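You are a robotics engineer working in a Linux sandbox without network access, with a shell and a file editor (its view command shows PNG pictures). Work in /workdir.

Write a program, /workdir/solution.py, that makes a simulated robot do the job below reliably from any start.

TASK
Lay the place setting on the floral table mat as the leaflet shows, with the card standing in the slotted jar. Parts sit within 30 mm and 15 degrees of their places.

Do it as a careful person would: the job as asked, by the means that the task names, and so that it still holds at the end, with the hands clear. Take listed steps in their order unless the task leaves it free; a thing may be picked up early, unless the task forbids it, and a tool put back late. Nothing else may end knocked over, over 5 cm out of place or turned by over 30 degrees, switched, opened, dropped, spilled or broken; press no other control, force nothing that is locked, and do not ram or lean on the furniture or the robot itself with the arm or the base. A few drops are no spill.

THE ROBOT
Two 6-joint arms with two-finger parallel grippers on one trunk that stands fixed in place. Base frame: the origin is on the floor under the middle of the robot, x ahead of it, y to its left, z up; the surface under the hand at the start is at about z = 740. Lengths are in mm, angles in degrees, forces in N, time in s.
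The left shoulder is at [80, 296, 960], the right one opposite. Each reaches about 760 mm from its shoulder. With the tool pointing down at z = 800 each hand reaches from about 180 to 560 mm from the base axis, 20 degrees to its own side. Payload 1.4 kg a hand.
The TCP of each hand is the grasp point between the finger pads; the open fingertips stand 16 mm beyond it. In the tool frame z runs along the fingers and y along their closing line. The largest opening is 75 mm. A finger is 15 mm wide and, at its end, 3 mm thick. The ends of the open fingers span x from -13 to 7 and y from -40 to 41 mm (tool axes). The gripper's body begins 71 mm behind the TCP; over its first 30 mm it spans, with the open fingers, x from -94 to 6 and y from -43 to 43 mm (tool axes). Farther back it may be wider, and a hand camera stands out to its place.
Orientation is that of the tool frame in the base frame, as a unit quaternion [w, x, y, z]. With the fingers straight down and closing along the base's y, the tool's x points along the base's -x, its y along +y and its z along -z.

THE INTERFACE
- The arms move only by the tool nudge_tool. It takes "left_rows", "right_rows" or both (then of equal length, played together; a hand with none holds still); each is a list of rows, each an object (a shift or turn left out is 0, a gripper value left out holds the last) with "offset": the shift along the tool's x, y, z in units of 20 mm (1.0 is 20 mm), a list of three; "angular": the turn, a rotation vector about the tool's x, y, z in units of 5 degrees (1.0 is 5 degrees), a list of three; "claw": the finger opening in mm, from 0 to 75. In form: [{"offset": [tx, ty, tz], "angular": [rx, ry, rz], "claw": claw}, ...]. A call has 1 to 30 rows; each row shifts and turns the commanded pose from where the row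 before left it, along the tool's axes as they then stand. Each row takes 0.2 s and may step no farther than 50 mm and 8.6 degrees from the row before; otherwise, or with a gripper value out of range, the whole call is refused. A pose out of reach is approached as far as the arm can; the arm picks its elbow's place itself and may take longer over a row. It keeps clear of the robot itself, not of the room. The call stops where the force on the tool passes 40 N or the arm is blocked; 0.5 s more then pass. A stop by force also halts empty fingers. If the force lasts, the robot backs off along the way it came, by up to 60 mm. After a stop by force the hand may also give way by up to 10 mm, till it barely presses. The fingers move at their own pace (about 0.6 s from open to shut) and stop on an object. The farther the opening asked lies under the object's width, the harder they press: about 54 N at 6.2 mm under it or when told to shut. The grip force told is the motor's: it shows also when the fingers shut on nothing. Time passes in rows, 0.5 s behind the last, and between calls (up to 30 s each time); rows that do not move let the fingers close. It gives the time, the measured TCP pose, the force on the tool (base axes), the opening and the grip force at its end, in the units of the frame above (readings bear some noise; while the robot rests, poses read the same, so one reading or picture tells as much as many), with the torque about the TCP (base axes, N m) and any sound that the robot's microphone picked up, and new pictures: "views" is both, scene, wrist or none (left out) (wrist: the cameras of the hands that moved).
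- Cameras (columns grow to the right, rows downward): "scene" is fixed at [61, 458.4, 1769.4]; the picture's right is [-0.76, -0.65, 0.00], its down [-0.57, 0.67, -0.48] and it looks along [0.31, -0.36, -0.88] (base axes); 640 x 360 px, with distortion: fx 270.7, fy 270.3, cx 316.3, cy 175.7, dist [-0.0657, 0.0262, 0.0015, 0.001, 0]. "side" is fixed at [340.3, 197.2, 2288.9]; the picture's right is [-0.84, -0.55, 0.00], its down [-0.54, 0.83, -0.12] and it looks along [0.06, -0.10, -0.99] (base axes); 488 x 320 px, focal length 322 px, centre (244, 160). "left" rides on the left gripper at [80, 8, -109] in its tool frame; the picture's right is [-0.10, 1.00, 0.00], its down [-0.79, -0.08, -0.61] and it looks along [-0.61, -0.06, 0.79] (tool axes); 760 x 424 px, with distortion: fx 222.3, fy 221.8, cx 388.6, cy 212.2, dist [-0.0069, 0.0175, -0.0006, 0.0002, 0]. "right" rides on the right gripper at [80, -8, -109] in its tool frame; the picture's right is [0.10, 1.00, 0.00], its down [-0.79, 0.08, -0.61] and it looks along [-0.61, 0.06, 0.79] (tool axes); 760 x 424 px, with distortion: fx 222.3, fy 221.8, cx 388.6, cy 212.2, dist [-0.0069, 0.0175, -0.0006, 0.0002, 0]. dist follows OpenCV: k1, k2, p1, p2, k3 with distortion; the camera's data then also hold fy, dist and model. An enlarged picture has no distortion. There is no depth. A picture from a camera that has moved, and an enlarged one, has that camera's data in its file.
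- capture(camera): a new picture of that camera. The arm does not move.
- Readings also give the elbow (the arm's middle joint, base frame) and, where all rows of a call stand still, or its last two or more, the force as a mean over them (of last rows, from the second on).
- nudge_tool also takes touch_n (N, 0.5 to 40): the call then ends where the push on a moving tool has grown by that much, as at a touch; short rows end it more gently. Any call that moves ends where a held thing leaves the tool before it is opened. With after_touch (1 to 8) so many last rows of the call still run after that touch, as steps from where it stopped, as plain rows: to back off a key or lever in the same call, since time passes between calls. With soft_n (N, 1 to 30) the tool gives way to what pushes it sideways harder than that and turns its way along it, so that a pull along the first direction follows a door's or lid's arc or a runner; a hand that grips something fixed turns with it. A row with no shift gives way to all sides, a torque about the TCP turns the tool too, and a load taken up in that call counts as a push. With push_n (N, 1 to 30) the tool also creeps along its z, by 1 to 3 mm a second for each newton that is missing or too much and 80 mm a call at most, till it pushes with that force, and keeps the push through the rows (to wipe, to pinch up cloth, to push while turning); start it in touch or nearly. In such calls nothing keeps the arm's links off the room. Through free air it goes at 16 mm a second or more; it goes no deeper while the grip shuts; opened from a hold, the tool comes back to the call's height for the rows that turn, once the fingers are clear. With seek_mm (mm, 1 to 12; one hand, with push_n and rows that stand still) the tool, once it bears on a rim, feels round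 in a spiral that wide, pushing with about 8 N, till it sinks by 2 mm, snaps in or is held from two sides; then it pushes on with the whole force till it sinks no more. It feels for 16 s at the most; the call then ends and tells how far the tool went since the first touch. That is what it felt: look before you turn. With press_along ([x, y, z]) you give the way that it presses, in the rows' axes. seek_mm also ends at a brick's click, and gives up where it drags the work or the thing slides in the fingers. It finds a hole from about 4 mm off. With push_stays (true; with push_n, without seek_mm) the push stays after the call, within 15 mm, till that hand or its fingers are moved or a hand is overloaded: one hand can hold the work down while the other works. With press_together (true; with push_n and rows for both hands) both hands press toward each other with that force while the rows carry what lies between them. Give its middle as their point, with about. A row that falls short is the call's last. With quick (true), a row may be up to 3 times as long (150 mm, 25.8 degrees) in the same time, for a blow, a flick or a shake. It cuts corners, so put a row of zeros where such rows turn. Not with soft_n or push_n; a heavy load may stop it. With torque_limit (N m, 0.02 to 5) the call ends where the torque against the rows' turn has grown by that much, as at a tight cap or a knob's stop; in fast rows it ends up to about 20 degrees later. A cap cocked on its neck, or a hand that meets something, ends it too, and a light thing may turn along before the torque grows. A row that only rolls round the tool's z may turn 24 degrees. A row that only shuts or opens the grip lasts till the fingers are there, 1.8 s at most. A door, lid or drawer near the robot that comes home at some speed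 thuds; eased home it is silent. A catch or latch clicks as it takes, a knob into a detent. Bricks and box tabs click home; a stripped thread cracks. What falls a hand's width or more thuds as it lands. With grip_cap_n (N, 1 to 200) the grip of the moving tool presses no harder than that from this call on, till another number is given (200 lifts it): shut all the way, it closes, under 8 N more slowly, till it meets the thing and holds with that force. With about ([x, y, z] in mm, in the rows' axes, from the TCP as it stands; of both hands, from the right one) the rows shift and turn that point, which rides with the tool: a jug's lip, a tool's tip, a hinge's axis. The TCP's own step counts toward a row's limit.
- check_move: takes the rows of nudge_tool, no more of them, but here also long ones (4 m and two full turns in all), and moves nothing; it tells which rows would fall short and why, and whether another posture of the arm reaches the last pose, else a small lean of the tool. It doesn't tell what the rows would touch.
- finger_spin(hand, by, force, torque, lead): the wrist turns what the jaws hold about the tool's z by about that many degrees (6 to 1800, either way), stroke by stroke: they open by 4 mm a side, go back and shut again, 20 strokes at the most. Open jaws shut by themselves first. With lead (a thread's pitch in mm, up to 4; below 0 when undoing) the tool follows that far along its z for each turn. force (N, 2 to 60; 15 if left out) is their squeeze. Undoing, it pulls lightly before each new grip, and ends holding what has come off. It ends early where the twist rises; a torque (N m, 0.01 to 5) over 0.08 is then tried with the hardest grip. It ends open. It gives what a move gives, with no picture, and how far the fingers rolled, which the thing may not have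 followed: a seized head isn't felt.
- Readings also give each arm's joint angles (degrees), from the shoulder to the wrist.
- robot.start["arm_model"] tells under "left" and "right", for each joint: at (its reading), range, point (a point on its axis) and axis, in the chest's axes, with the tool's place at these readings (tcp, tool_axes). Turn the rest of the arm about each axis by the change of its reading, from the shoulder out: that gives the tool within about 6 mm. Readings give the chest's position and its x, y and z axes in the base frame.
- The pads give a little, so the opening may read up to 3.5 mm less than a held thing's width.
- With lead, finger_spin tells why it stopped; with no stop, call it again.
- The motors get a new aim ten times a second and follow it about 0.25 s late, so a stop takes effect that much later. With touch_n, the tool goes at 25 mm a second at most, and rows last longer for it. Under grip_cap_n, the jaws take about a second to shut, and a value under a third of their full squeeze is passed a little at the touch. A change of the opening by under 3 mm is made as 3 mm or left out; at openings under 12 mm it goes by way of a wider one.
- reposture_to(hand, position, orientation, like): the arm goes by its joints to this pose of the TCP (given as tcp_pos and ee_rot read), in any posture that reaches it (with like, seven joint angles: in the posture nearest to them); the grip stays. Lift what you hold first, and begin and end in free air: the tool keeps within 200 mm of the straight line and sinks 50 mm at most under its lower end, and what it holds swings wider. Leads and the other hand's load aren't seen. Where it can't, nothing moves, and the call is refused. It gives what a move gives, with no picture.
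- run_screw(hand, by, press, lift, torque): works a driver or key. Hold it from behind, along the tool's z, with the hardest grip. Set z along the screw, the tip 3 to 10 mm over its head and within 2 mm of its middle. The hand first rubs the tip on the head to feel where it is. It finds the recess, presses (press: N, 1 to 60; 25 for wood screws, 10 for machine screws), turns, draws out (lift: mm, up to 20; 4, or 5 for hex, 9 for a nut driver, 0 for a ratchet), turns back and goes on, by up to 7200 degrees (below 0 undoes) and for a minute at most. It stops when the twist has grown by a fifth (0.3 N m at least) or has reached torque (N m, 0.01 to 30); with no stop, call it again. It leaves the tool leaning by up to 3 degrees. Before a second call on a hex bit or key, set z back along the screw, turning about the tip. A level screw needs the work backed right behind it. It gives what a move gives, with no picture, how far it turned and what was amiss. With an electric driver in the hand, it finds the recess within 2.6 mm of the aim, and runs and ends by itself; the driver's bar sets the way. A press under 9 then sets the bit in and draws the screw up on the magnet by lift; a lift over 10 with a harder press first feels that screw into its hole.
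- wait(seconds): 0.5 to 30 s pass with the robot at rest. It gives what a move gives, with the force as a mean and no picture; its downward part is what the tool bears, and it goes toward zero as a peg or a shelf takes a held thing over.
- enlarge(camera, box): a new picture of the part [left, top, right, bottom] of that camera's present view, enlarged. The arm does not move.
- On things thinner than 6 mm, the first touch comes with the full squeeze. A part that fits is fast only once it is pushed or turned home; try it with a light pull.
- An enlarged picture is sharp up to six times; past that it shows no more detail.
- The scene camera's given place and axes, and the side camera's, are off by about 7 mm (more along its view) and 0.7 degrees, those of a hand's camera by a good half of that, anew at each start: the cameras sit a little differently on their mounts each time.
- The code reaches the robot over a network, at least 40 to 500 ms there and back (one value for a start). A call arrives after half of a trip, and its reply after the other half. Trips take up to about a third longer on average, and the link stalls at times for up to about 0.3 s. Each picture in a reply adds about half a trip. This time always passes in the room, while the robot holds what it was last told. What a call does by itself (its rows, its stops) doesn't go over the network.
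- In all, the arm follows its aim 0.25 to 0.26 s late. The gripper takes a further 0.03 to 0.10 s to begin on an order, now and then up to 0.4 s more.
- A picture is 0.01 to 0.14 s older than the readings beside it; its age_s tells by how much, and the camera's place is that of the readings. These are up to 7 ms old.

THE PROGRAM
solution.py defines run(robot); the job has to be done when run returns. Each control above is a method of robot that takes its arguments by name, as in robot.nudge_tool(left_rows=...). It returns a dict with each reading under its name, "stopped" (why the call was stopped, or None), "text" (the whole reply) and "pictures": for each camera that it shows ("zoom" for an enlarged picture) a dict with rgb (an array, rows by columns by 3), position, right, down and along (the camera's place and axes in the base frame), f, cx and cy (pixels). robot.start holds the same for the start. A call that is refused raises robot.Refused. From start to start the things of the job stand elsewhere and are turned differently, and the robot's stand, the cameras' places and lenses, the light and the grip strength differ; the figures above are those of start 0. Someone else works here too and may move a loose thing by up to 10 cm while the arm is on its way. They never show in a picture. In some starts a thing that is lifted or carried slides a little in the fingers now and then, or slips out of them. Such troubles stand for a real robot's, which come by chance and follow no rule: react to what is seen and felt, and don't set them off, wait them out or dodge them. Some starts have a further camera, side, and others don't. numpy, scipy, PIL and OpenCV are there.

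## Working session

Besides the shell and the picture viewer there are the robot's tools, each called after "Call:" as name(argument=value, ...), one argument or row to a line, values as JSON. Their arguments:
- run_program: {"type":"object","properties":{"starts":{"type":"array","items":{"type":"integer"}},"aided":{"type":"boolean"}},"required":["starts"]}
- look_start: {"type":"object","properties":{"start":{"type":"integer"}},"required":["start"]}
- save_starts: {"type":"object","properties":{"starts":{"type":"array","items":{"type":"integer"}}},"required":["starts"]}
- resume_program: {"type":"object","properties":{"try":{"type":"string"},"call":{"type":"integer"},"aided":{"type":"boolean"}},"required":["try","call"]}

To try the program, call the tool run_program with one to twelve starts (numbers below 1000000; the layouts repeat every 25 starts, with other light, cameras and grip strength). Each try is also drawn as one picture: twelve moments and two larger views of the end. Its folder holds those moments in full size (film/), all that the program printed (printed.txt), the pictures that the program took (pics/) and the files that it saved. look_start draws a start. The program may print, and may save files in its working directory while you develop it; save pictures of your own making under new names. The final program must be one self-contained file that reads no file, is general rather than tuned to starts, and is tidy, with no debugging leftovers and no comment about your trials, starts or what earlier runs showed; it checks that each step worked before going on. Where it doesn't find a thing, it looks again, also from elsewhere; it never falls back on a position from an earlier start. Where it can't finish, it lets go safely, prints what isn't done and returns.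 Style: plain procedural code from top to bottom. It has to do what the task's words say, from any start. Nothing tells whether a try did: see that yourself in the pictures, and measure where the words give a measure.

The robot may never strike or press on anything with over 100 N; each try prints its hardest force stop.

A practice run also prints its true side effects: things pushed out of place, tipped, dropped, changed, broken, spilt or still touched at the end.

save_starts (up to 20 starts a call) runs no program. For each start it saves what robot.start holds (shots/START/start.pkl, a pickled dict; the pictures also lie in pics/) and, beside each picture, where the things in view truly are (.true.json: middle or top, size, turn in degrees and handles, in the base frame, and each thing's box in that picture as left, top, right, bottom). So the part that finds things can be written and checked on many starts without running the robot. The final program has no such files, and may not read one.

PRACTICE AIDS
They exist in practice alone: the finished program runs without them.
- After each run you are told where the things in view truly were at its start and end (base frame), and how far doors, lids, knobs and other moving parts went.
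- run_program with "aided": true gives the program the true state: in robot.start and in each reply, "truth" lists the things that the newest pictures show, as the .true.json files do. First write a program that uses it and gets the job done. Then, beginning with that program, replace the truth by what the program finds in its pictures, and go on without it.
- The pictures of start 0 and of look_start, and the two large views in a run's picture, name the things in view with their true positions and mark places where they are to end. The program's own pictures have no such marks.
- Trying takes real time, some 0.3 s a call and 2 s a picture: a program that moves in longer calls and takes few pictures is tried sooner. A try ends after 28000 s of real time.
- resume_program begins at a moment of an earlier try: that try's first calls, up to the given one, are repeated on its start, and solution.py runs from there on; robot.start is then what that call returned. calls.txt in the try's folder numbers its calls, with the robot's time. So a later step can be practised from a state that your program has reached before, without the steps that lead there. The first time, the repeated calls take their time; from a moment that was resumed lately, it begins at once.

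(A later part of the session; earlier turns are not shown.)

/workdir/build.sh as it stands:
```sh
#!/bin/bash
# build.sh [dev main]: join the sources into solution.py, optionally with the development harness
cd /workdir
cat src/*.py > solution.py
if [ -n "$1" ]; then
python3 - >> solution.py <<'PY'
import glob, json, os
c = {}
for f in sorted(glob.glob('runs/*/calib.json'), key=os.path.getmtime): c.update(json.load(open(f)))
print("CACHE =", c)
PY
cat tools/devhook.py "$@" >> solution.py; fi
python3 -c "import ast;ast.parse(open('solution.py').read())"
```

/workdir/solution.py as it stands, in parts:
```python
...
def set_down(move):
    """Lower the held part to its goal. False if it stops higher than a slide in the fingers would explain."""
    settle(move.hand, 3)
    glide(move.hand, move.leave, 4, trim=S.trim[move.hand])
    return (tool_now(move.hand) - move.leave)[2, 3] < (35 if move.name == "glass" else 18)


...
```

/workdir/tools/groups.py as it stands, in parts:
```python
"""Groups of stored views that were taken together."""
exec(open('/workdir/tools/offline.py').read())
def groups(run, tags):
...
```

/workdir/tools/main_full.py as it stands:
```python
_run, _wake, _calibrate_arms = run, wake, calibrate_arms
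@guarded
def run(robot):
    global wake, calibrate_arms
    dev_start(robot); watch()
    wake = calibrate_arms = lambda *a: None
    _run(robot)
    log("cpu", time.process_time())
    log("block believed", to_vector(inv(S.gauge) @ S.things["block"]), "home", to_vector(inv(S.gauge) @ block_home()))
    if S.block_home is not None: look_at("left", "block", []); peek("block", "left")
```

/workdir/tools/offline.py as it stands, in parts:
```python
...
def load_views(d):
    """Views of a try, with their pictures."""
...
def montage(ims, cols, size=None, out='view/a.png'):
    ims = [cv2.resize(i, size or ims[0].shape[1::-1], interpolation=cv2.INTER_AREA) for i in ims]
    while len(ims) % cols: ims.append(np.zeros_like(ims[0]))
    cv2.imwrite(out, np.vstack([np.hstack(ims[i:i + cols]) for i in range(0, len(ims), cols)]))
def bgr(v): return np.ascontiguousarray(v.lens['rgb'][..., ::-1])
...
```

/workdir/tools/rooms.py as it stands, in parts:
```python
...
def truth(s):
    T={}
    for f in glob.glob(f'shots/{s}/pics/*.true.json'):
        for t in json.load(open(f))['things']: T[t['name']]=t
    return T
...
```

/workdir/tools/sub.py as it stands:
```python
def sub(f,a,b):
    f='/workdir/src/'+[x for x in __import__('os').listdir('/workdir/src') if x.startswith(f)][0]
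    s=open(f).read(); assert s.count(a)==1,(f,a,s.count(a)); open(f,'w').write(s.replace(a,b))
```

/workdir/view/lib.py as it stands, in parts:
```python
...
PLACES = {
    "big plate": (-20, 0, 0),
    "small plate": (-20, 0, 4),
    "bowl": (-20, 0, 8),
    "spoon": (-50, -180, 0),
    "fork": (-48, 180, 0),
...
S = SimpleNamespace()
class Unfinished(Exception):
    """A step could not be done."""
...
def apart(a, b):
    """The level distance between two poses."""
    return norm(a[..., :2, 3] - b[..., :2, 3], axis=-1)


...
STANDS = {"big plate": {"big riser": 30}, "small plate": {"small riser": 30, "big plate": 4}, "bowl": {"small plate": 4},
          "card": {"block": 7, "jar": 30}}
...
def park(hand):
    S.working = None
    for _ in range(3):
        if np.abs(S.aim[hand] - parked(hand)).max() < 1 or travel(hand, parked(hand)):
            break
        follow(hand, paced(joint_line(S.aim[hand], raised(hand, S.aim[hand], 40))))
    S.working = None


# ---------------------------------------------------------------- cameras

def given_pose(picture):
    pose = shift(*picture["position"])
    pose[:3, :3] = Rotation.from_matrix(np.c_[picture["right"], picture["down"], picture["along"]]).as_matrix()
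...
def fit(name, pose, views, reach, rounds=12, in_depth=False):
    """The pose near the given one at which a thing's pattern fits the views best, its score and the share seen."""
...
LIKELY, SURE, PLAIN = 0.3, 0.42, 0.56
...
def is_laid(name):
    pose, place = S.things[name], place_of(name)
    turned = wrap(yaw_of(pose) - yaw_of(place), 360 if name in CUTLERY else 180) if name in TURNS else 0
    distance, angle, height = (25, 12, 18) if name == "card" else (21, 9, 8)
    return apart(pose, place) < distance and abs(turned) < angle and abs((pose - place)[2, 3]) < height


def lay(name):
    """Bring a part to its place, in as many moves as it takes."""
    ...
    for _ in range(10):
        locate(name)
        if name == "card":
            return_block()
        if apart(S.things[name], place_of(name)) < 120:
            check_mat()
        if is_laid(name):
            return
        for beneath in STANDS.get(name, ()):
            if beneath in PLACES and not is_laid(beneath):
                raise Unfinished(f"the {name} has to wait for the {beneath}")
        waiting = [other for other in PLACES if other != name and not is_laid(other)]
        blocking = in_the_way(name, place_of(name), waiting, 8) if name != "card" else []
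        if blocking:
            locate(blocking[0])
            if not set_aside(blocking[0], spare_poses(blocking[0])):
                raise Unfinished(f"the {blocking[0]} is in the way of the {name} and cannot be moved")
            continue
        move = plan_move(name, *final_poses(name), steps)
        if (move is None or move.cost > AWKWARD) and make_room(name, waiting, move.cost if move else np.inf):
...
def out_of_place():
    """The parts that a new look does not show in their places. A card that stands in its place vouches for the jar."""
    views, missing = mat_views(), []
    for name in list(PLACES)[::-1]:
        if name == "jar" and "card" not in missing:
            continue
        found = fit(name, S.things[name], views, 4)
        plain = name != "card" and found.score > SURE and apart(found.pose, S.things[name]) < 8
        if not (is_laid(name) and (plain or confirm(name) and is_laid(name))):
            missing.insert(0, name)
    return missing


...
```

```bash
cd /workdir; head -5 runs/031_start34/calls.txt | cut -c1-200; python3 - <<'EOF'
import pickle
d=pickle.load(open('/workdir/shots/9/start.pkl','rb')); print(d['left_tcp_pos'], d['right_tcp_pos'])
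EOF
grep -n -E "^#(23[3-9]|24[0-9]|25[0-1]) |@2(3[0-9]|4[0-9]|5[0-9]) " runs/031_start35/log.txt | cut -c1-230; grep -E "plate" runs/031_start36/log.txt | cut -c1-200
```

```text
1 3.0 s nudge_tool
2 5.4 s nudge_tool
3 10.6 s nudge_tool
4 10.7 s capture
5 13.8 s nudge_tool
[215.0, 509.9, 979.5] [306.2, -300.4, 979.4]
299:#233 t881 l n2 [657.7 331.8 798.5] miss [ 0.1  0.2 -0.9] q [ 7. 60. 62. 21. 18. 21.] F [5.1, 1.2, -0.3] op 69.4 0.0   
300:#234 enlarge {'camera': 'left', 'box': [292, 98, 495, 211]}
301:glance @234 jar 0.33 seen0.7 moved[-4.  4.] [680 323 740 -31] err[-4  4  0] yaw3 (0s)
302:#235 t883 l n1 [655.9 333.6 798.8] miss [-1.5  0.6 -0.6] q [ 7. 60. 61. 23. 18. 21.] F [-0.7, -0.2, -0.8] op 69.4 0.1   
303:#236 t887 l n12 [681.6 323.7 766.1] miss [-2.1  2.7  1.2] q [ 5. 70. 49. 23. 17. 20.] F [-2.5, 0.5, 0.1] op 69.4 0.1   
304:#237 t888 l n1 [682.  322.6 766.6] miss [-1.7  1.6  1.7] q [ 5. 71. 48. 25. 17. 20.] F [-0.6, 0.4, 0.9] op 45.0 53.6 {'grip_cap_n': 200}  
305:take @237 jar True width 45.0 (0s)
306:#238 t894 l n23 [485.6 169.4 796.7] miss [-0.8  2.1  1.8] q [-22.  30. 117.  -4. -21. -30.] F [0.1, -0.1, -1.4] op 41.4 52.9   
307:#239 t897 l n7 [498.4 166.4 791.1] miss [11.9 -0.9 21.1] q [-22.  32. 118. -10. -22. -30.] F [-3.6, 2.5, 5.2] op 41.4 53.0   
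308:set_down @239 FAILED (0s)
309:#240 t902 l n23 [683.  320.3 791.2] miss [-0.9  0.7  1.3] q [ 5. 69. 46. 28. 18. 20.] F [-0.3, 0.3, -0.2] op 41.4 53.1   
310:#241 t905 l n7 [692.9 321.  788.5] miss [ 9.2 -0.  23.6] q [ 5. 69. 48. 23. 18. 20.] F [-1.5, -0.5, 3.3] op 41.4 52.8   
311:#242 t906 l n1 [693.2 321.  788.7] miss [ 9.3 -0.  23.5] q [ 5. 69. 48. 23. 18. 20.] F [0.1, -0.3, 0.4] op 70.4 0.0   
312:#243 t909 l n7 [657.1 333.5 800.1] miss [-0.4  0.5  0.5] q [ 7. 60. 61. 23. 19. 21.] F [3.1, -0.7, -0.1] op 70.4 0.1   
313:#244 t914 l n19 [622.1 264.6 863.1] miss [-1.7  0.8 -0.4] q [-15.  59.  53.  53. -26.  88.] F [-1.9, 0.3, -0.4] op 70.4 0.1   
314:#245 enlarge {'camera': 'left', 'box': [293, 27, 543, 167]}
315:#246 t920 l n16 [711.6 306.5 948.1] miss [-0.9  2.5  0.1] q [  9.  57.  48.  34.  48. 108.] F [1.4, -0.7, -0.1] op 70.4 0.2   
316:#247 enlarge {'camera': 'left', 'box': [0, 0, 352, 196]}
317:search @247 jar v2 0.78 seen1.0 [698 316 740 -38] err[1 0 0] yaw1 next[] (1s)
318:plan_move @247 jar         l c  36 via [497. 197. -30.] q[ -1  75  41  26 -16 -22]->[-21  38 111   2 -31 -47] mis0 lean0 at[ 0.  0. 25.] out0 (19s)
319:#248 t947 l n24 [670.1 306.5 799.9] miss [-1.1  0.9  0.5] q [ -2.  62.  58.  22. -16. -23.] F [0.5, -1.0, 0.7] op 70.4 0.0   
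320:#249 t949 l n2 [671.2 305.8 799.9] miss [-0.   0.2  0.5] q [ -2.  62.  58.  21. -17. -23.] F [0.5, -0.2, 0.6] op 70.4 0.1   
321:#250 enlarge {'camera': 'left', 'box': [254, 69, 510, 212]}
322:glance @250 jar 0.25 seen0.7 moved[7. 1.] [705 317 740 -39] err[8 1 0] yaw0 (0s)
323:come_to @250 FAILED (1s)
324:#251 t955 l n17 [620.6 399.8 902.4] miss [-1.3  1.8 -0.5] q [ 19.  57.  45.  60.  14. -94.] F [-0.7, 0.6, -0.8] op 70.4 0.0   
328:search @254 jar v2 0.87 seen1.0 [698 317 740 -39] err[0 0 0] yaw1 next[] (1s)
329:plan_move @254 jar         l c  35 via [497. 197. -30.] q[ -1  74  42  25 -16 -21]->[-21  38 111   2 -31 -47] mis0 lean0 at[ 0.  0. 25.] out0 (21s)
search @67 big plate v10 0.89 seen0.9 [257 354 770   0] err[-1  0  0] next[] (2s)
search @67 small plate v10 0.63 seen1.0 [ 320 -329  770    0] err[-1 -1  0] next[] (1s)
search @79 big plate v2 0.92 seen0.8 [258 353 770   0] err[0 0 0] next[] (1s)
plan_move @79 big plate   r c  40 last q[ 51  74  66 -20 -52  56]->[  8  49 121 -11 -65  13] mis0 lean0 at[  62. -107.   15.] out54 (19s)
glance @83 big plate 0.93 seen0.7 moved[-0.  1.] [258 354 770   0] err[0 1 0] (0s)
take @85 big plate True width 3.1 (0s)
search @96 big plate v2 0.81 seen1.0 [339  18 745 -20] err[-1 -1  0] next[] (1s)
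lay @97 big plate DONE off [ -7.  12.   0. -20.] (26s)
search @101 small plate v2 0.71 seen1.0 [ 319 -329  770    0] err[-2 -1  0] next[] (1s)
plan_move @101 small plate l c   4 last q[-50  69  74 -20  46 -65]->[ -9  43 127  -8  62 -19] mis0 lean0 at[16. 92. 14.] out0 (2s)
glance @105 small plate 0.73 seen1.0 moved[0. 2.] [ 319 -327  770    0] err[-2  1  0] (0s)
take @107 small plate True width 4.3 (0s)
search @117 small plate v2 0.56 seen1.0 [338  16 749   0] err[-1  1  0] next[] (1s)
lay @118 small plate DONE off [-8. 11.  0. -0.] (8s)
search @306 small plate v2 0.55 seen0.9 [338  17 749   0] err[-1  2  0] next[0.17] (1s)
```

```bash
cd /workdir; python3 - <<'EOF'
exec(open('/workdir/tools/sub.py').read())
sub('70', '< (35 if move.name == "glass" else 18)', '< (35 if move.name in ("glass", "jar") else 18)')
EOF
sed -i 's/dev_start(robot); watch()/dev_start(robot, False); watch()/' tools/main_full.py; ./build.sh; wc -l solution.py
```

```text
1908 solution.py
```

Call:
run_program(
  starts=[59,38,92,31,47,26,45,49],
)

```text
start 59: the program ran to its end; ended at 1219 s after 323 calls; force stops 0; side effects: none; picture: runs/032_start59/film.png
truly, at the start (base frame, mm): blue-rimmed plate middle [307.0, 369.0, 780.0], turned -77.0 degrees; small lattice plate middle [247.0, -366.0, 780.0], turned -87.0 degrees; blue floral bowl middle [520.0, -401.0, 774.0], turned 39.0 degrees; bamboo fork middle [648.0, 393.0, 746.0], turned 177.0 degrees; bamboo spoon middle [559.0, 434.0, 764.0], turned -179.0 degrees; green glass middle [418.0, -568.0, 790.0], turned -62.0 degrees; slotted jar middle [525.0, 226.0, 761.0], turned -104.0 degrees; green-edged card middle [600.0, 261.0, 774.0], turned -86.0 degrees; plate riser middle [247.0, -366.0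, 755.0], turned -87.0 degrees; plate riser middle [307.0, 369.0, 755.0], turned -77.0 degrees; floral table mat middle [366.0, -50.0, 742.0], turned -90.0 degrees; card block middle [600.0, 261.0, 750.0], turned -86.0 degrees; cutlery rest middle [532.0, 430.0, 749.0], turned -89.0 degrees
truly, at the end (base frame, mm): blue-rimmed plate middle [347.0, -36.0, 755.0], turned -67.0 degrees; small lattice plate middle [346.0, -39.0, 759.0], turned -75.0 degrees; blue floral bowl middle [348.0, -54.0, 786.0], turned 100.0 degrees; bamboo fork middle [317.0, 132.0, 751.0], turned -90.0 degrees; bamboo spoon middle [310.0, -228.0, 751.0], turned -90.0 degrees; green glass middle [485.0, -216.0, 795.0], turned -13.0 degrees; slotted jar middle [486.0, 124.0, 766.0], turned -88.0 degrees; green-edged card middle [486.0, 121.0, 802.0], turned -87.0 degrees; plate riser middle [247.0, -366.0, 755.0], turned -87.0 degrees; plate riser middle [307.0, 369.0, 755.0], turned -77.0 degrees; cutlery rest middle [532.0, 430.0, 749.0], turned -89.0 degrees; card block middle [592.0, 260.0, 750.0], turned -86.0 degrees; floral table mat middle [366.0, -50.0, 742.0], turned -90.0 degrees
The place setting is laid.

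start 38: the program ran to its end; ended at 991 s after 298 calls; force stops 0; side effects: none; picture: runs/032_start38/film.png
truly, at the start (base frame, mm): blue-rimmed plate middle [275.0, 314.0, 780.0], turned -59.0 degrees; small lattice plate middle [239.0, -468.0, 780.0], turned -102.0 degrees; blue floral bowl middle [529.0, -383.0, 774.0], turned 69.0 degrees; bamboo fork middle [660.0, 316.0, 746.0], turned 1.0 degrees; bamboo spoon middle [524.0, 337.0, 764.0], turned -17.0 degrees; green glass middle [601.0, -571.0, 790.0], turned 128.0 degrees; slotted jar middle [538.0, 187.0, 761.0], turned -64.0 degrees; green-edged card middle [606.0, 200.0, 774.0], turned -90.0 degrees; floral table mat middle [366.0, -100.0, 742.0], turned -90.0 degrees; cutlery rest middle [551.0, 345.0, 749.0], turned -90.0 degrees; card block middle [606.0, 200.0, 750.0], turned -90.0 degrees; place setting leaflet middle [725.0, -100.0, 873.0], turned -90.0 degrees
truly, at the end (base frame, mm): blue-rimmed plate middle [344.0, -100.0, 755.0], turned -90.0 degrees; small lattice plate middle [340.0, -102.0, 759.0], turned -55.0 degrees; blue floral bowl middle [347.0, -105.0, 786.0], turned 121.0 degrees; bamboo fork middle [320.0, 81.0, 751.0], turned -90.0 degrees; bamboo spoon middle [317.0, -279.0, 751.0], turned -90.0 degrees; green glass middle [488.0, -267.0, 795.0], turned -172.0 degrees; slotted jar middle [485.0, 71.0, 766.0], turned -87.0 degrees; green-edged card middle [485.0, 68.0, 802.0], turned -87.0 degrees; plate riser middle [239.0, -468.0, 755.0], turned -102.0 degrees; plate riser middle [275.0, 314.0, 755.0], turned -59.0 degrees; cutlery rest middle [551.0, 345.0, 749.0], turned -90.0 degrees; floral table mat middle [366.0, -100.0, 742.0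], turned -90.0 degrees
The place setting is laid.

start 92: the program ran to its end; ended at 1040 s after 317 calls; force stops 0; side effects: none; picture: runs/032_start92/film.png
truly, at the start (base frame, mm): blue-rimmed plate middle [277.0, 394.0, 780.0], turned -77.0 degrees; small lattice plate middle [254.0, -368.0, 780.0], turned -97.0 degrees; blue floral bowl middle [494.0, -313.0, 774.0], turned 89.0 degrees; bamboo fork middle [512.0, 453.0, 764.0], turned 179.0 degrees; bamboo spoon middle [566.0, 453.0, 764.0], turned 179.0 degrees; green glass middle [493.0, -451.0, 790.0], turned -36.0 degrees; slotted jar middle [540.0, 316.0, 761.0], turned -176.0 degrees; green-edged card middle [710.0, 232.0, 774.0], turned -103.0 degrees; floral table mat middle [366.0, 0.0, 742.0], turned -90.0 degrees; place setting leaflet middle [721.0, -68.0, 873.0], turned -92.0 degrees; cutlery rest middle [539.0, 450.0, 749.0], turned -91.0 degrees
truly, at the end (base frame, mm): blue-rimmed plate middle [345.0, -2.0, 755.0], turned -97.0 degrees; small lattice plate middle [344.0, -3.0, 759.0], turned -85.0 degrees; blue floral bowl middle [348.0, -3.0, 786.0], turned 143.0 degrees; bamboo fork middle [315.0, 179.0, 751.0], turned -90.0 degrees; bamboo spoon middle [320.0, -181.0, 751.0], turned -90.0 degrees; green glass middle [486.0, -167.0, 795.0], turned 4.0 degrees; slotted jar middle [487.0, 171.0, 766.0], turned 97.0 degrees; green-edged card middle [489.0, 168.0, 802.0], turned -82.0 degrees; plate riser middle [254.0, -368.0, 755.0], turned -97.0 degrees; plate riser middle [277.0, 394.0, 755.0], turned -77.0 degrees; cutlery rest middle [539.0, 450.0, 749.0], turned -91.0 degrees
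The place setting is laid.

start 31: the program ran to its end; ended at 1055 s after 324 calls; force stops 0; side effects: none; picture: runs/032_start31/film.png
truly, at the start (base frame, mm): blue-rimmed plate middle [298.0, 384.0, 780.0], turned -118.0 degrees; small lattice plate middle [298.0, -300.0, 780.0], turned -85.0 degrees; blue floral bowl middle [497.0, -302.0, 774.0], turned 177.0 degrees; bamboo fork middle [589.0, 510.0, 764.0], turned -164.0 degrees; bamboo spoon middle [660.0, 565.0, 754.0], turned -173.0 degrees; green glass middle [349.0, -480.0, 790.0], turned 44.0 degrees; slotted jar middle [535.0, 337.0, 761.0], turned -109.0 degrees; green-edged card middle [658.0, 340.0, 774.0], turned -85.0 degrees; plate riser middle [298.0, -300.0, 755.0], turned -85.0 degrees; floral table mat middle [366.0, 50.0, 742.0], turned -90.0 degrees
truly, at the end (base frame, mm): blue-rimmed plate middle [346.0, 51.0, 755.0], turned -108.0 degrees; small lattice plate middle [344.0, 52.0, 759.0], turned -65.0 degrees; blue floral bowl middle [346.0, 54.0, 786.0], turned -114.0 degrees; bamboo fork middle [318.0, 231.0, 751.0], turned -90.0 degrees; bamboo spoon middle [317.0, -129.0, 751.0], turned -89.0 degrees; green glass middle [490.0, -120.0, 795.0], turned 104.0 degrees; slotted jar middle [486.0, 221.0, 766.0], turned -90.0 degrees; green-edged card middle [486.0, 227.0, 802.0], turned -90.0 degrees; plate riser middle [298.0, 384.0, 755.0], turned -118.0 degrees; plate riser middle [298.0, -300.0, 755.0], turned -85.0 degrees
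The place setting is laid.

start 47: the program ran to its end; ended at 1291 s after 375 calls; force stops 0; side effects: none; picture: runs/032_start47/film.png
truly, at the start (base frame, mm): blue-rimmed plate middle [301.0, 375.0, 780.0], turned -97.0 degrees; small lattice plate middle [291.0, -425.0, 780.0], turned -98.0 degrees; blue floral bowl middle [576.0, -366.0, 774.0], turned -178.0 degrees; bamboo fork middle [782.0, 326.0, 746.0], turned -61.0 degrees; bamboo spoon middle [569.0, 373.0, 764.0], turned 176.0 degrees; green glass middle [636.0, -517.0, 790.0], turned 128.0 degrees; slotted jar middle [578.0, 230.0, 761.0], turned -74.0 degrees; green-edged card middle [675.0, 308.0, 774.0], turned -122.0 degrees; floral table mat middle [416.0, -50.0, 742.0], turned -90.0 degrees; place setting leaflet middle [751.0, -34.0, 873.0], turned -93.0 degrees; plate riser middle [291.0, -425.0, 755.0], turned -98.0 degrees; cutlery rest middle [542.0, 371.0, 749.0], turned -94.0 degrees
truly, at the end (base frame, mm): blue-rimmed plate middle [403.0, -50.0, 755.0], turned -117.0 degrees; small lattice plate middle [398.0, -50.0, 759.0], turned -96.0 degrees; blue floral bowl middle [400.0, -54.0, 786.0], turned -136.0 degrees; bamboo fork middle [371.0, 129.0, 751.0], turned -90.0 degrees; bamboo spoon middle [370.0, -230.0, 751.0], turned -90.0 degrees; green glass middle [535.0, -221.0, 795.0], turned -180.0 degrees; slotted jar middle [539.0, 120.0, 766.0], turned -89.0 degrees; green-edged card middle [539.0, 120.0, 802.0], turned -88.0 degrees; plate riser middle [301.0, 375.0, 755.0], turned -97.0 degrees; plate riser middle [291.0, -425.0, 755.0], turned -98.0 degrees; cutlery rest middle [542.0, 371.0, 749.0], turned -94.0 degrees
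The place setting is laid.

start 26: the program ran to its end; ended at 1122 s after 344 calls; force stops 0; side effects: none; picture: runs/032_start26/film.png
truly, at the start (base frame, mm): blue-rimmed plate middle [329.0, 330.0, 780.0], turned -61.0 degrees; small lattice plate middle [289.0, -454.0, 780.0], turned -111.0 degrees; blue floral bowl middle [541.0, -349.0, 774.0], turned -22.0 degrees; bamboo fork middle [784.0, 195.0, 746.0], turned -57.0 degrees; bamboo spoon middle [568.0, 407.0, 764.0], turned -8.0 degrees; green glass middle [708.0, -473.0, 790.0], turned -43.0 degrees; slotted jar middle [581.0, 233.0, 761.0], turned -110.0 degrees; green-edged card middle [687.0, 182.0, 774.0], turned -111.0 degrees; floral table mat middle [416.0, -50.0, 742.0], turned -90.0 degrees
truly, at the end (base frame, mm): blue-rimmed plate middle [396.0, -50.0, 755.0], turned -81.0 degrees; small lattice plate middle [390.0, -48.0, 759.0], turned -109.0 degrees; blue floral bowl middle [401.0, -57.0, 786.0], turned 22.0 degrees; bamboo fork middle [363.0, 130.0, 751.0], turned -90.0 degrees; bamboo spoon middle [367.0, -232.0, 751.0], turned -90.0 degrees; green glass middle [538.0, -219.0, 795.0], turned 7.0 degrees; slotted jar middle [537.0, 118.0, 766.0], turned -88.0 degrees; green-edged card middle [538.0, 115.0, 802.0], turned -87.0 degrees; plate riser middle [289.0, -454.0, 755.0], turned -111.0 degrees; plate riser middle [329.0, 330.0, 755.0], turned -61.0 degrees; cutlery rest middle [600.0, 418.0, 749.0], turned -88.0 degrees
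The place setting is laid.

start 45: the program ran to its end; ended at 1318 s after 370 calls; force stops 0; side effects: none; picture: runs/032_start45/film.png
truly, at the start (base frame, mm): blue-rimmed plate middle [277.0, 475.0, 780.0], turned -64.0 degrees; small lattice plate middle [244.0, -301.0, 780.0], turned -83.0 degrees; blue floral bowl middle [626.0, -252.0, 774.0], turned -177.0 degrees; bamboo fork middle [452.0, 215.0, 751.0], turned 117.0 degrees; bamboo spoon middle [586.0, 592.0, 751.0], turned -5.0 degrees; green glass middle [512.0, -455.0, 790.0], turned -31.0 degrees; slotted jar middle [517.0, 359.0, 761.0], turned -64.0 degrees; green-edged card middle [641.0, 363.0, 774.0], turned -107.0 degrees; plate riser middle [244.0, -301.0, 755.0], turned -83.0 degrees; plate riser middle [277.0, 475.0, 755.0], turned -64.0 degrees; floral table mat middle [366.0, 50.0, 742.0], turned -90.0 degrees; cutlery rest middle [539.0, 537.0, 749.0], turned -77.0 degrees
truly, at the end (base frame, mm): blue-rimmed plate middle [342.0, 48.0, 755.0], turned -53.0 degrees; small lattice plate middle [342.0, 49.0, 759.0], turned -51.0 degrees; blue floral bowl middle [350.0, 45.0, 786.0], turned -115.0 degrees; bamboo fork middle [317.0, 228.0, 751.0], turned -90.0 degrees; bamboo spoon middle [314.0, -131.0, 751.0], turned -90.0 degrees; green glass middle [487.0, -120.0, 795.0], turned 9.0 degrees; slotted jar middle [487.0, 221.0, 766.0], turned -88.0 degrees; green-edged card middle [487.0, 221.0, 802.0], turned -88.0 degrees; plate riser middle [244.0, -301.0, 755.0], turned -83.0 degrees; plate riser middle [277.0, 475.0, 755.0], turned -64.0 degrees; cutlery rest middle [539.0, 537.0, 749.0], turned -77.0 degrees; card block middle [614.0, 368.0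, 750.0], turned -107.0 degrees; floral table mat middle [366.0, 50.0, 742.0], turned -90.0 degrees
The place setting is laid.

start 49: the program ran to its end; ended at 1067 s after 308 calls; force stops 0; side effects: none; picture: runs/032_start49/film.png
truly, at the start (base frame, mm): blue-rimmed plate middle [301.0, 342.0, 780.0], turned -92.0 degrees; small lattice plate middle [325.0, -451.0, 780.0], turned -78.0 degrees; blue floral bowl middle [553.0, -415.0, 774.0], turned 101.0 degrees; bamboo fork middle [512.0, 119.0, 751.0], turned -93.0 degrees; bamboo spoon middle [715.0, 383.0, 749.0], turned -85.0 degrees; green glass middle [621.0, -581.0, 790.0], turned 61.0 degrees; slotted jar middle [486.0, 225.0, 761.0], turned -86.0 degrees; green-edged card middle [695.0, 220.0, 774.0], turned -69.0 degrees; plate riser middle [325.0, -451.0, 755.0], turned -78.0 degrees; plate riser middle [301.0, 342.0, 755.0], turned -92.0 degrees; floral table mat middle [416.0, -50.0, 742.0], turned -90.0 degrees; cutlery rest middle [595.0, 409.0, 749.0], turned -105.0 degrees; card block middle [695.0, 220.0, 750.0], turned -69.0 degrees
truly, at the end (base frame, mm): blue-rimmed plate middle [394.0, -50.0, 755.0], turned -123.0 degrees; small lattice plate middle [395.0, -55.0, 759.0], turned -19.0 degrees; blue floral bowl middle [398.0, -52.0, 786.0], turned 153.0 degrees; bamboo fork middle [367.0, 130.0, 751.0], turned -90.0 degrees; bamboo spoon middle [368.0, -234.0, 751.0], turned -90.0 degrees; green glass middle [537.0, -221.0, 795.0], turned 131.0 degrees; slotted jar middle [538.0, 122.0, 766.0], turned -89.0 degrees; green-edged card middle [538.0, 125.0, 802.0], turned -88.0 degrees; plate riser middle [301.0, 342.0, 755.0], turned -92.0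 degrees; plate riser middle [325.0, -451.0, 755.0], turned -78.0 degrees; cutlery rest middle [595.0, 409.0, 749.0], turned -105.0 degrees
The place setting is laid.
```

```bash
cd /workdir; rm -rf src_bak2; cp -r src src_good1; cp solution.py view/solution_good1.py; du -sh runs; df -h . | tail -1; for s in 59 38 92 31 47 26 45 49; do echo $s $(grep -c reposture runs/032_start$s/calls.txt); done
```

```text
4.1G	runs
/dev/vda        252G  5.6G   76G   7% /
59 0
38 0
92 0
31 1
47 0
26 0
45 0
49 0
```

View /workdir/runs/032_start47/film.png

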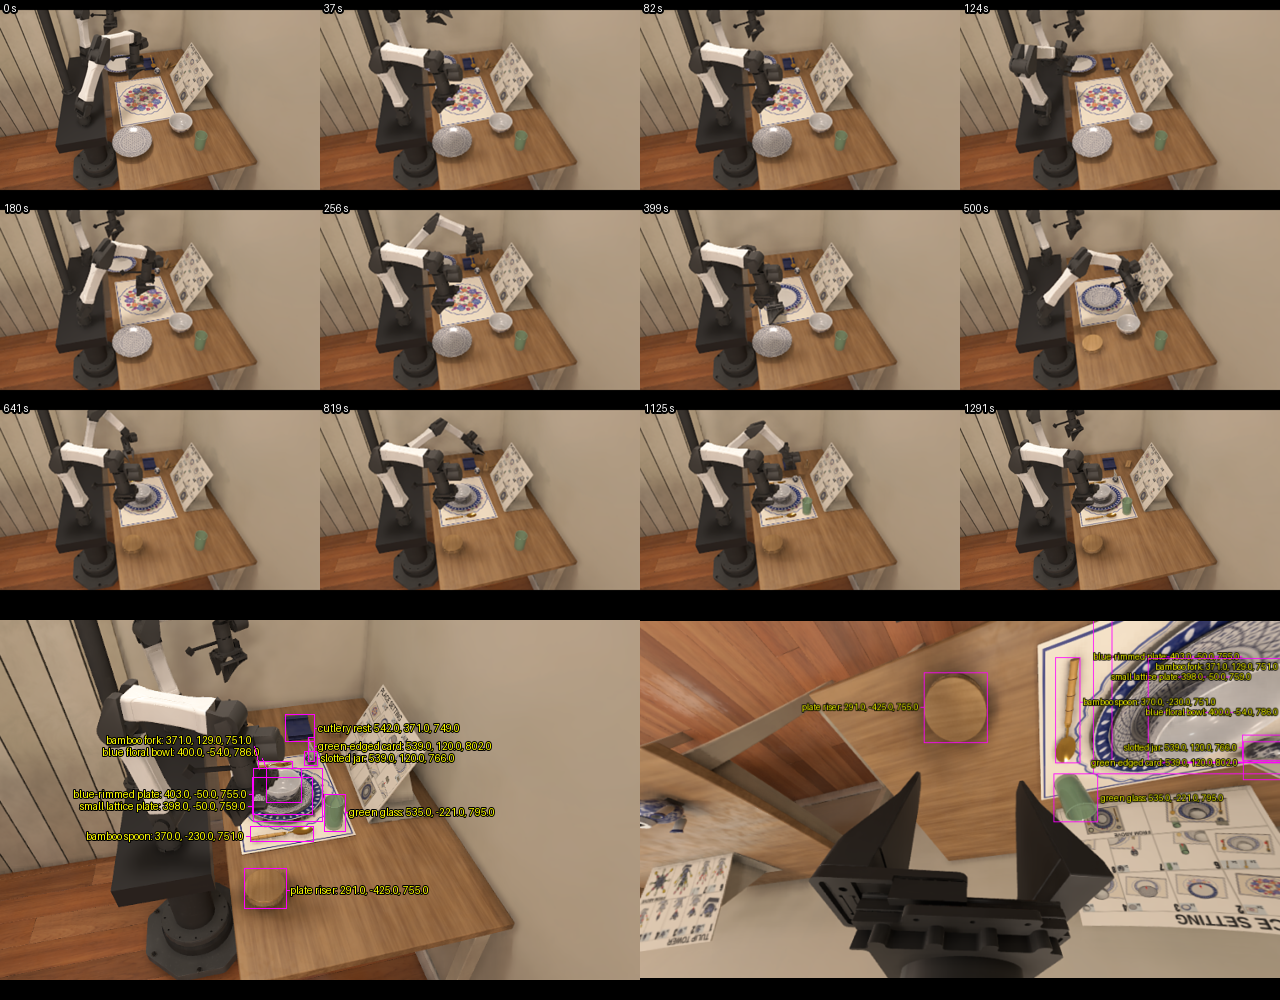

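```bash
cd /workdir; grep -n -B12 -A6 reposture runs/032_start31/calls.txt | cut -c1-200 | tr '\n' ';'; echo; grep -l "left the tool" runs/*/log.txt; grep -h "left the tool" runs/0[2-3]*/log.txt | cut -c1-200; cat tools/jumps.py
```

```text
49-49 175.0 s nudge_tool;50-50 175.1 s capture;51-51 177.9 s nudge_tool;52-52 178.0 s capture;53-53 184.2 s nudge_tool;54-54 188.8 s nudge_tool;55-55 188.8 s capture;56-56 191.8 s nudge_tool;57-57 191.8 s capture;58-58 198.3 s nudge_tool;59-59 198.4 s capture;60-60 202.6 s nudge_tool;61:61 203.4 s reposture_to;62-62 204.2 s nudge_tool;63-63 204.2 s capture;64-64 209.3 s nudge_tool;65-65 209.3 s capture;66-66 243.5 s nudge_tool;67-67 243.6 s enlarge;
runs/019_start2/log.txt
runs/020_start39/log.txt
runs/020_start40/log.txt
runs/022_start67/log.txt
runs/028_start24/log.txt
runs/030_start24/log.txt
#182 t576 l n1 [689.9 475.8 774.9] miss [16.2  5.6 23.5] q [  20.   80.   32.   38.    5. -103.] F [0.6, 0.1, -0.2] op 0.0 38.9  stopped in row 1 (left hand): the held thing left the tool; the command
#175 t485 l n30 [531.5 472.2 809. ] miss [77.9 41.7 25.5] q [ 11.  47.  83.  27. -35. -39.] F [-1.3, 0.6, -0.2] op 0.0 34.5  stopped in row 25 (left hand): the held thing left the tool; the commanded 
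#175 t531 l n22 [424.  454.8 810.6] miss [18.8  0.5 27.2] q [ 11.  37. 101.  42. -14.  74.] F [0.2, -0.9, -0.1] op 0.0 41.1  stopped in row 18 (left hand): the held thing left the tool; the commanded 
#230 t686 l n30 [349.8 256.2 809.8] miss [30.1 78.  23.2] q [-11.  28. 112.  46.  -0.  19.] F [2.5, -1.3, 1.0] op 0.0 40.8  stopped in row 26 (left hand): the held thing left the tool; the commanded p
#46 t166 l n13 [383.7 149.5 786.4] miss [-0.1  1.6 -0.1] q [-22.  41.  96.  46.  -0. -27.] F [1.4, -0.5, 0.4] op 0.0 40.1  stopped in row 13 (left hand): the held thing left the tool; the commanded po
#144 t496 l n30 [429.9 278.1 877.1] miss [ 83.8 508.3  89.6] q [-22.  18. 122.  28. -31.  94.] F [0.1, 0.2, -2.0] op 0.0 41.0  stopped in row 14 (left hand): the held thing left the tool; the commande
"""Moves of things between views that no grasp or push of that thing explains."""
import sys, pickle, re, glob, numpy as np
for d in sys.argv[1:]:
    try: D = pickle.load(open(d + '/views.pkl', 'rb'))
    except Exception: continue
    L = open(d + '/log.txt').read()
    takes = [(int(a), b) for a, b in re.findall(r'take @(\d+) (.*?) (?:True|False)', L)]
    pushes = [int(a) for a in re.findall(r'push_block @(\d+)', L)]
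    last = {}; out = []
    for v in D['views']:
        for n, t in v['truth'].items():
            if n in last and last[n][1] is not t:
                c0, t0 = last[n]; dd = np.linalg.norm(np.subtract(t['centre'], t0['centre'])); dy = abs((t['yaw'] - t0['yaw'] + 180) % 360 - 180)
                own = any(c0 - 25 <= c <= v['call'] and (m == n or n == 'block' and m == 'card') for c, m in takes) or n in ('card', 'block') and any(c0 - 8 <= c <= v['call'] + 8 for c in pushes)
                if (dd > 8 or dy > 8) and not own: out.append(f"{n}@{c0}-{v['call']} {dd:.0f}mm {dy:.0f}deg" + (" LAID" if re.search(rf'lay @(\d+) {n} DONE', L) and int(re.search(rf'lay @(\d+) {n} DONE', L)[1]) <= v['call'] else ""))
            if n not in last or last[n][1] is not t: last[n] = (v['call'], t)
    print(d[5:], '; '.join(out))
```

```bash
cd /workdir; for r in 020_start39 020_start40 022_start67 028_start24; do echo == $r; grep -B4 -A14 "left the tool" runs/$r/log.txt | grep -v "^#" | cut -c1-170; done; echo; grep -h "stopped in" runs/0{2[0-9],3[01]}*/log.txt | grep -v "left the tool" | cut -c1-60,100-260 | head -20; python3 tools/jumps.py runs/031*
```

```text
== 020_start39
glance @178 fork 0.66 seen0.4 moved[-1.  3.] [675 529 740  95] err[0 2 0] yaw-1 (0s)
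take @185 fork False width 30.0 (0s)
search @189 fork v2 0.83 seen1.0 [667 522 749 126] err[-1  0  9] yaw-0 next[0.42] (3s)
plan_move @189 fork        l c  59 via [445. 448. 120.] q[27 81 32 36 39 80]->[ 33  36 123   0  43  95] mis0 at[ 3.  6. 20.] out0 (11s)
glance @192 fork 0.81 seen0.8 moved[ 3. -2.] [670 520 745 126] err[ 2 -2  5] yaw-0 (0s)
== 020_start40
take @174 fork True width 11.7 (0s)
carry @176 FAILED (0s)
search @182 fork v2 0.77 seen1.0 [ 543  471  757 -132] err[ 0 -2 -2] yaw-1 tilt10 next[0.4] (3s)
search @186 fork v2 0.73 seen1.0 [ 543  471  756 -131] err[ 0 -1 -2] yaw-0 tilt10 next[0.42] (4s)
== 022_start67
take @174 spoon True width 11.8 (0s)
carry @176 FAILED (0s)
search @182 spoon v2 0.80 seen1.0 [456 449 739 -72] err[ 0  2 -1] yaw-0 next[0.37] (3s)
search @186 spoon v2 0.90 seen1.0 [457 451 746 -72] err[0 3 6] yaw0 next[0.58] (4s)
--
take @229 fork True width 11.5 (0s)
carry @231 FAILED (0s)
search @237 fork v2 0.73 seen1.0 [353 255 740 -33] err[  0  -1 -13] yaw0 tilt179 next[0.53] (3s)
glance @238 mat 0.62 seen0.4 moved[0. 2.] [377   0 745   0] err[0 2 0] yaw0 (0s)
plan_move @238 fork        l c   2 last q[-11  33 118  33   0  23]->[-21  34 116  36   0 -21] mis0 at[-10.   0.  16.] out0 (11s)
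== 028_start24
take @45 fork True width 11.4 (0s)
carry @47 FAILED (0s)
search @53 fork v2 0.64 seen1.0 [392 154 745   0] err[2 1 0] yaw0 next[0.43, 0.33] (7s)
set_aside @53 fork True (25s)

#161 t562 l n5 [717.6 364.7 792.5] miss [18.   4.3 41. ] q [[-0.7, -1.0, 1.4] op 20.1 0.0  stopped in row 5 (left hand): the arm was blocked; the commanded pose is now the measured one 
#376 t1125 l n1 [723.7 223.4 759.8] miss [-16.5   3.  -39.3]0, -1.0] op 0.0 38.9  stopped in row 1 (left hand): the arm was blocked; the commanded pose is now the measured one 
#120 t296 l n13 [193.4 -92.9 973.1] miss [ -4.   10.7 -20.1]0.5, 1.7, -1.6] op 75.0 0.1  stopped in row 13 (left hand): the arm was blocked; the commanded pose is now the measured one 
#128 t452 l n6 [428.3 275.5 762. ] miss [-3.8 -3.6  4.5] q [-0.3, -0.2] op 30.3 0.1  stopped in row 6 (left hand): the force on the tool passed its limit at 40 N (the readings are from after the stop); the commanded pose 
031_start25 
031_start30 
031_start32 
031_start33 
031_start34 
031_start35 
031_start36 
031_start37 small plate@80-90 17mm 1deg
```

```bash
cd /workdir; cat > /tmp/v2.py <<'EOF'
exec(open('/workdir/tools/offline.py').read())
vs,D=load_views('runs/022_start67')
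ims=[]
for v in vs:
    if v.tag and ('fork' in v.tag or 'spoon' in v.tag) and v.call>170:
        n='fork' if 'fork' in v.tag else 'spoon'; t=v.truth[n]
        print(v.call,v.tag,t['centre'],t['size'],t['yaw'],t['tilt'])
        im=bgr(v); cv2.putText(im,f"{v.call} {v.tag} {t['tilt']}",(5,20),0,0.7,(0,0,255),2); 
        if v.call in (220,222,226,227,235,237,241,240,251,253,184,186): ims.append(im)
montage(ims[:6],2,(760,424))
EOF
python3 /tmp/v2.py | cut -c1-120
```

```text
180 spoon [444.0, 450.0, 746.0] [40.0, 193.0, 13.0] -162.0 0
182 spoon [444.0, 450.0, 746.0] [40.0, 193.0, 13.0] -162.0 0
184 spoon [444.0, 450.0, 746.0] [40.0, 193.0, 13.0] -162.0 0
186 spoon [444.0, 450.0, 746.0] [40.0, 193.0, 13.0] -162.0 0
188 glance spoon [444.0, 450.0, 746.0] [40.0, 193.0, 13.0] -162.0 0
201 spoon [322.0, -181.0, 751.0] [40.0, 193.0, 13.0] -91.0 0
203 spoon [322.0, -181.0, 751.0] [40.0, 193.0, 13.0] -91.0 0
207 fork [512.0, 453.0, 764.0] [26.0, 195.0, 13.0] 179.0 0
209 fork [512.0, 453.0, 764.0] [26.0, 195.0, 13.0] 179.0 0
211 glance fork [512.0, 453.0, 764.0] [26.0, 195.0, 13.0] 179.0 0
221 fork [398.0, 397.0, 746.0] [26.0, 195.0, 13.0] -180.0 0
223 fork [398.0, 397.0, 746.0] [26.0, 195.0, 13.0] -180.0 0
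225 glance fork [398.0, 397.0, 746.0] [26.0, 195.0, 13.0] -180.0 0
235 fork [341.0, 257.0, 747.0] [26.0, 195.0, 13.0] 57.0 179
237 fork [341.0, 257.0, 747.0] [26.0, 195.0, 13.0] 57.0 179
241 glance fork [341.0, 257.0, 747.0] [26.0, 195.0, 13.0] 57.0 179
251 fork [317.0, 180.0, 751.0] [26.0, 195.0, 13.0] 90.0 180
253 fork [317.0, 180.0, 751.0] [26.0, 195.0, 13.0] 90.0 180
```

View /workdir/view/a.png

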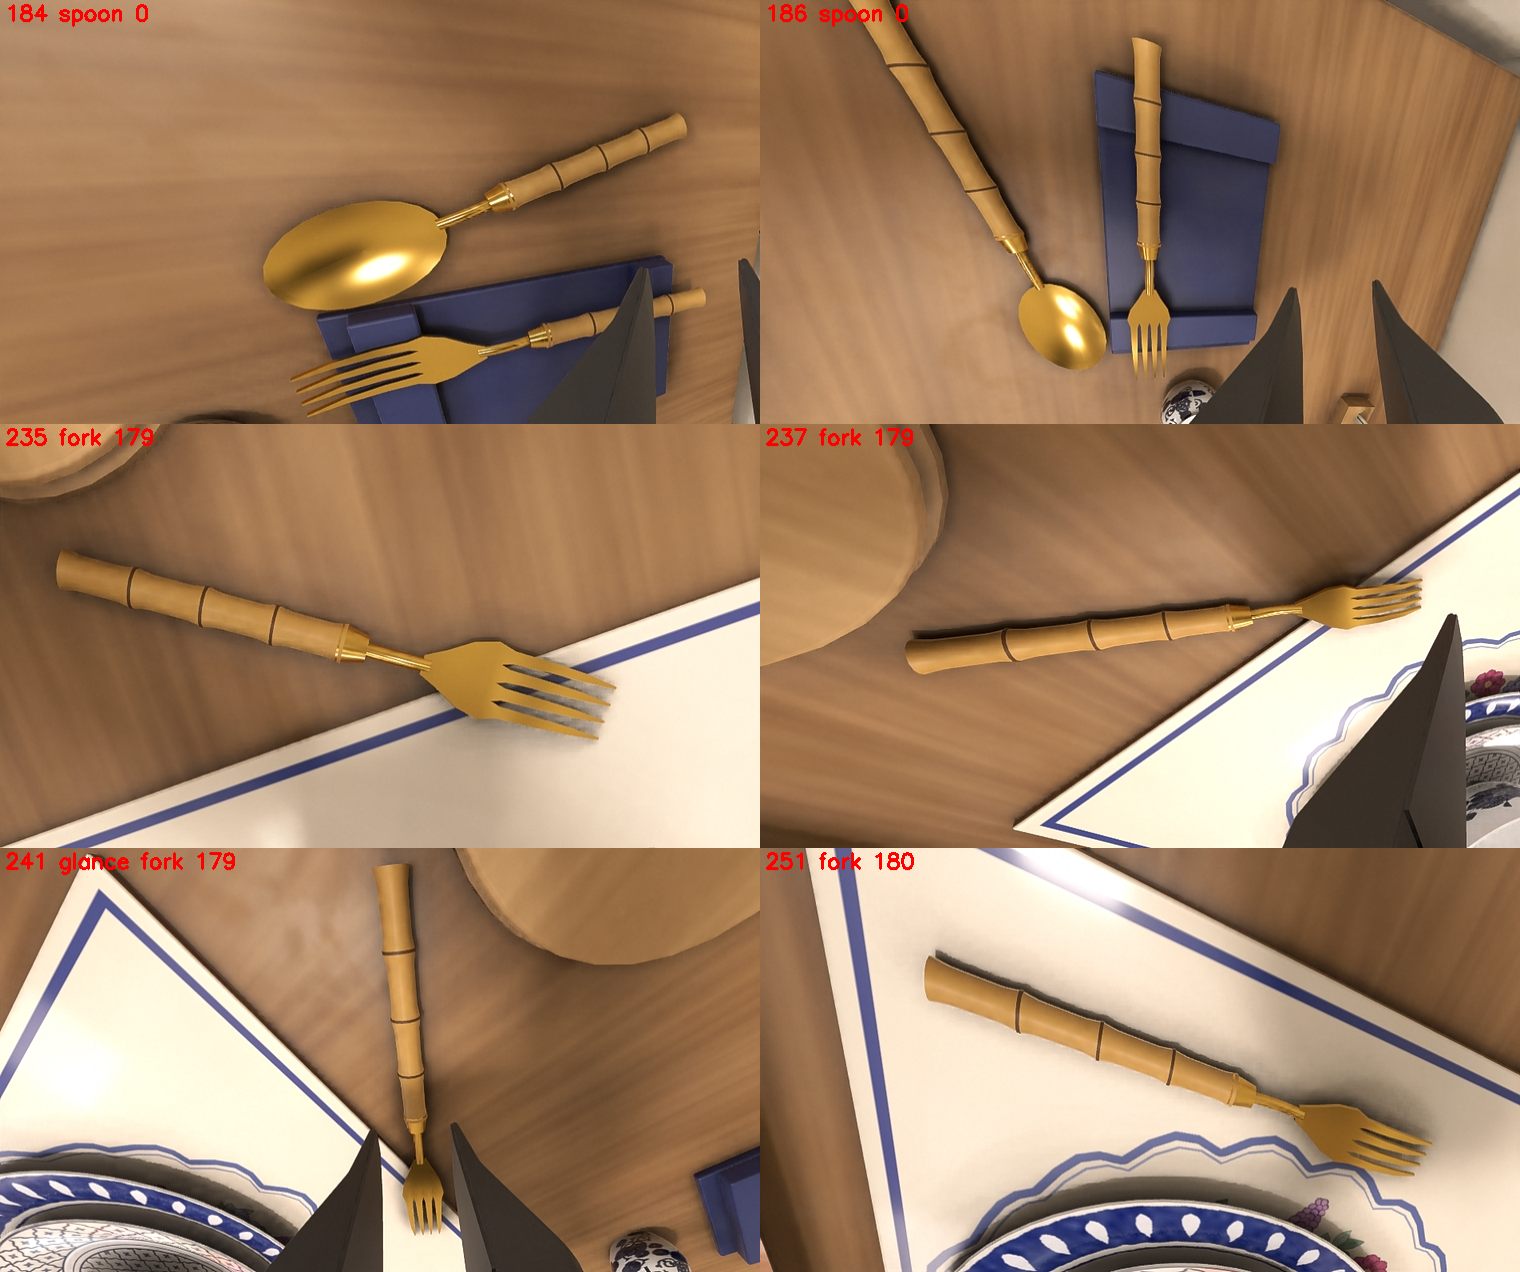

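```bash
cd /workdir; python3 - <<'EOF'
exec(open('/workdir/tools/sub.py').read())
sub('90', '''        for _ in range(3):
            for name in missing:
                try:
                    lay(name)
                except Unfinished as reason:
                    print(reason)
            missing = out_of_place()
            if not missing:
                break
    except Unfinished as reason:
''', '''        for _ in range(3):
            try:
                for name in missing:
                    lay(name)
            except Unfinished as reason:
                print(reason)
            missing = out_of_place()
            if not missing:
                break
    except (Unfinished, robot.Refused) as reason:
''')
sub('90', '''        found = fit(name, S.things[name], views, 4)
        plain = name != "card" and found.score > SURE and apart(found.pose, S.things[name]) < 8
''', '''        found = fit(name, S.things[name], views, 4)
        plain = name != "card" and found.score > SURE and apart(found.pose, S.things[name]) < 8
''')
sub('90', '''        for beneath in STANDS.get(name, ()):
            if beneath in PLACES and not is_laid(beneath):
                raise Unfinished(f"the {name} has to wait for the {beneath}")
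''', '')
EOF
./build.sh tools/main_full.py
```

```text
(no output)
```

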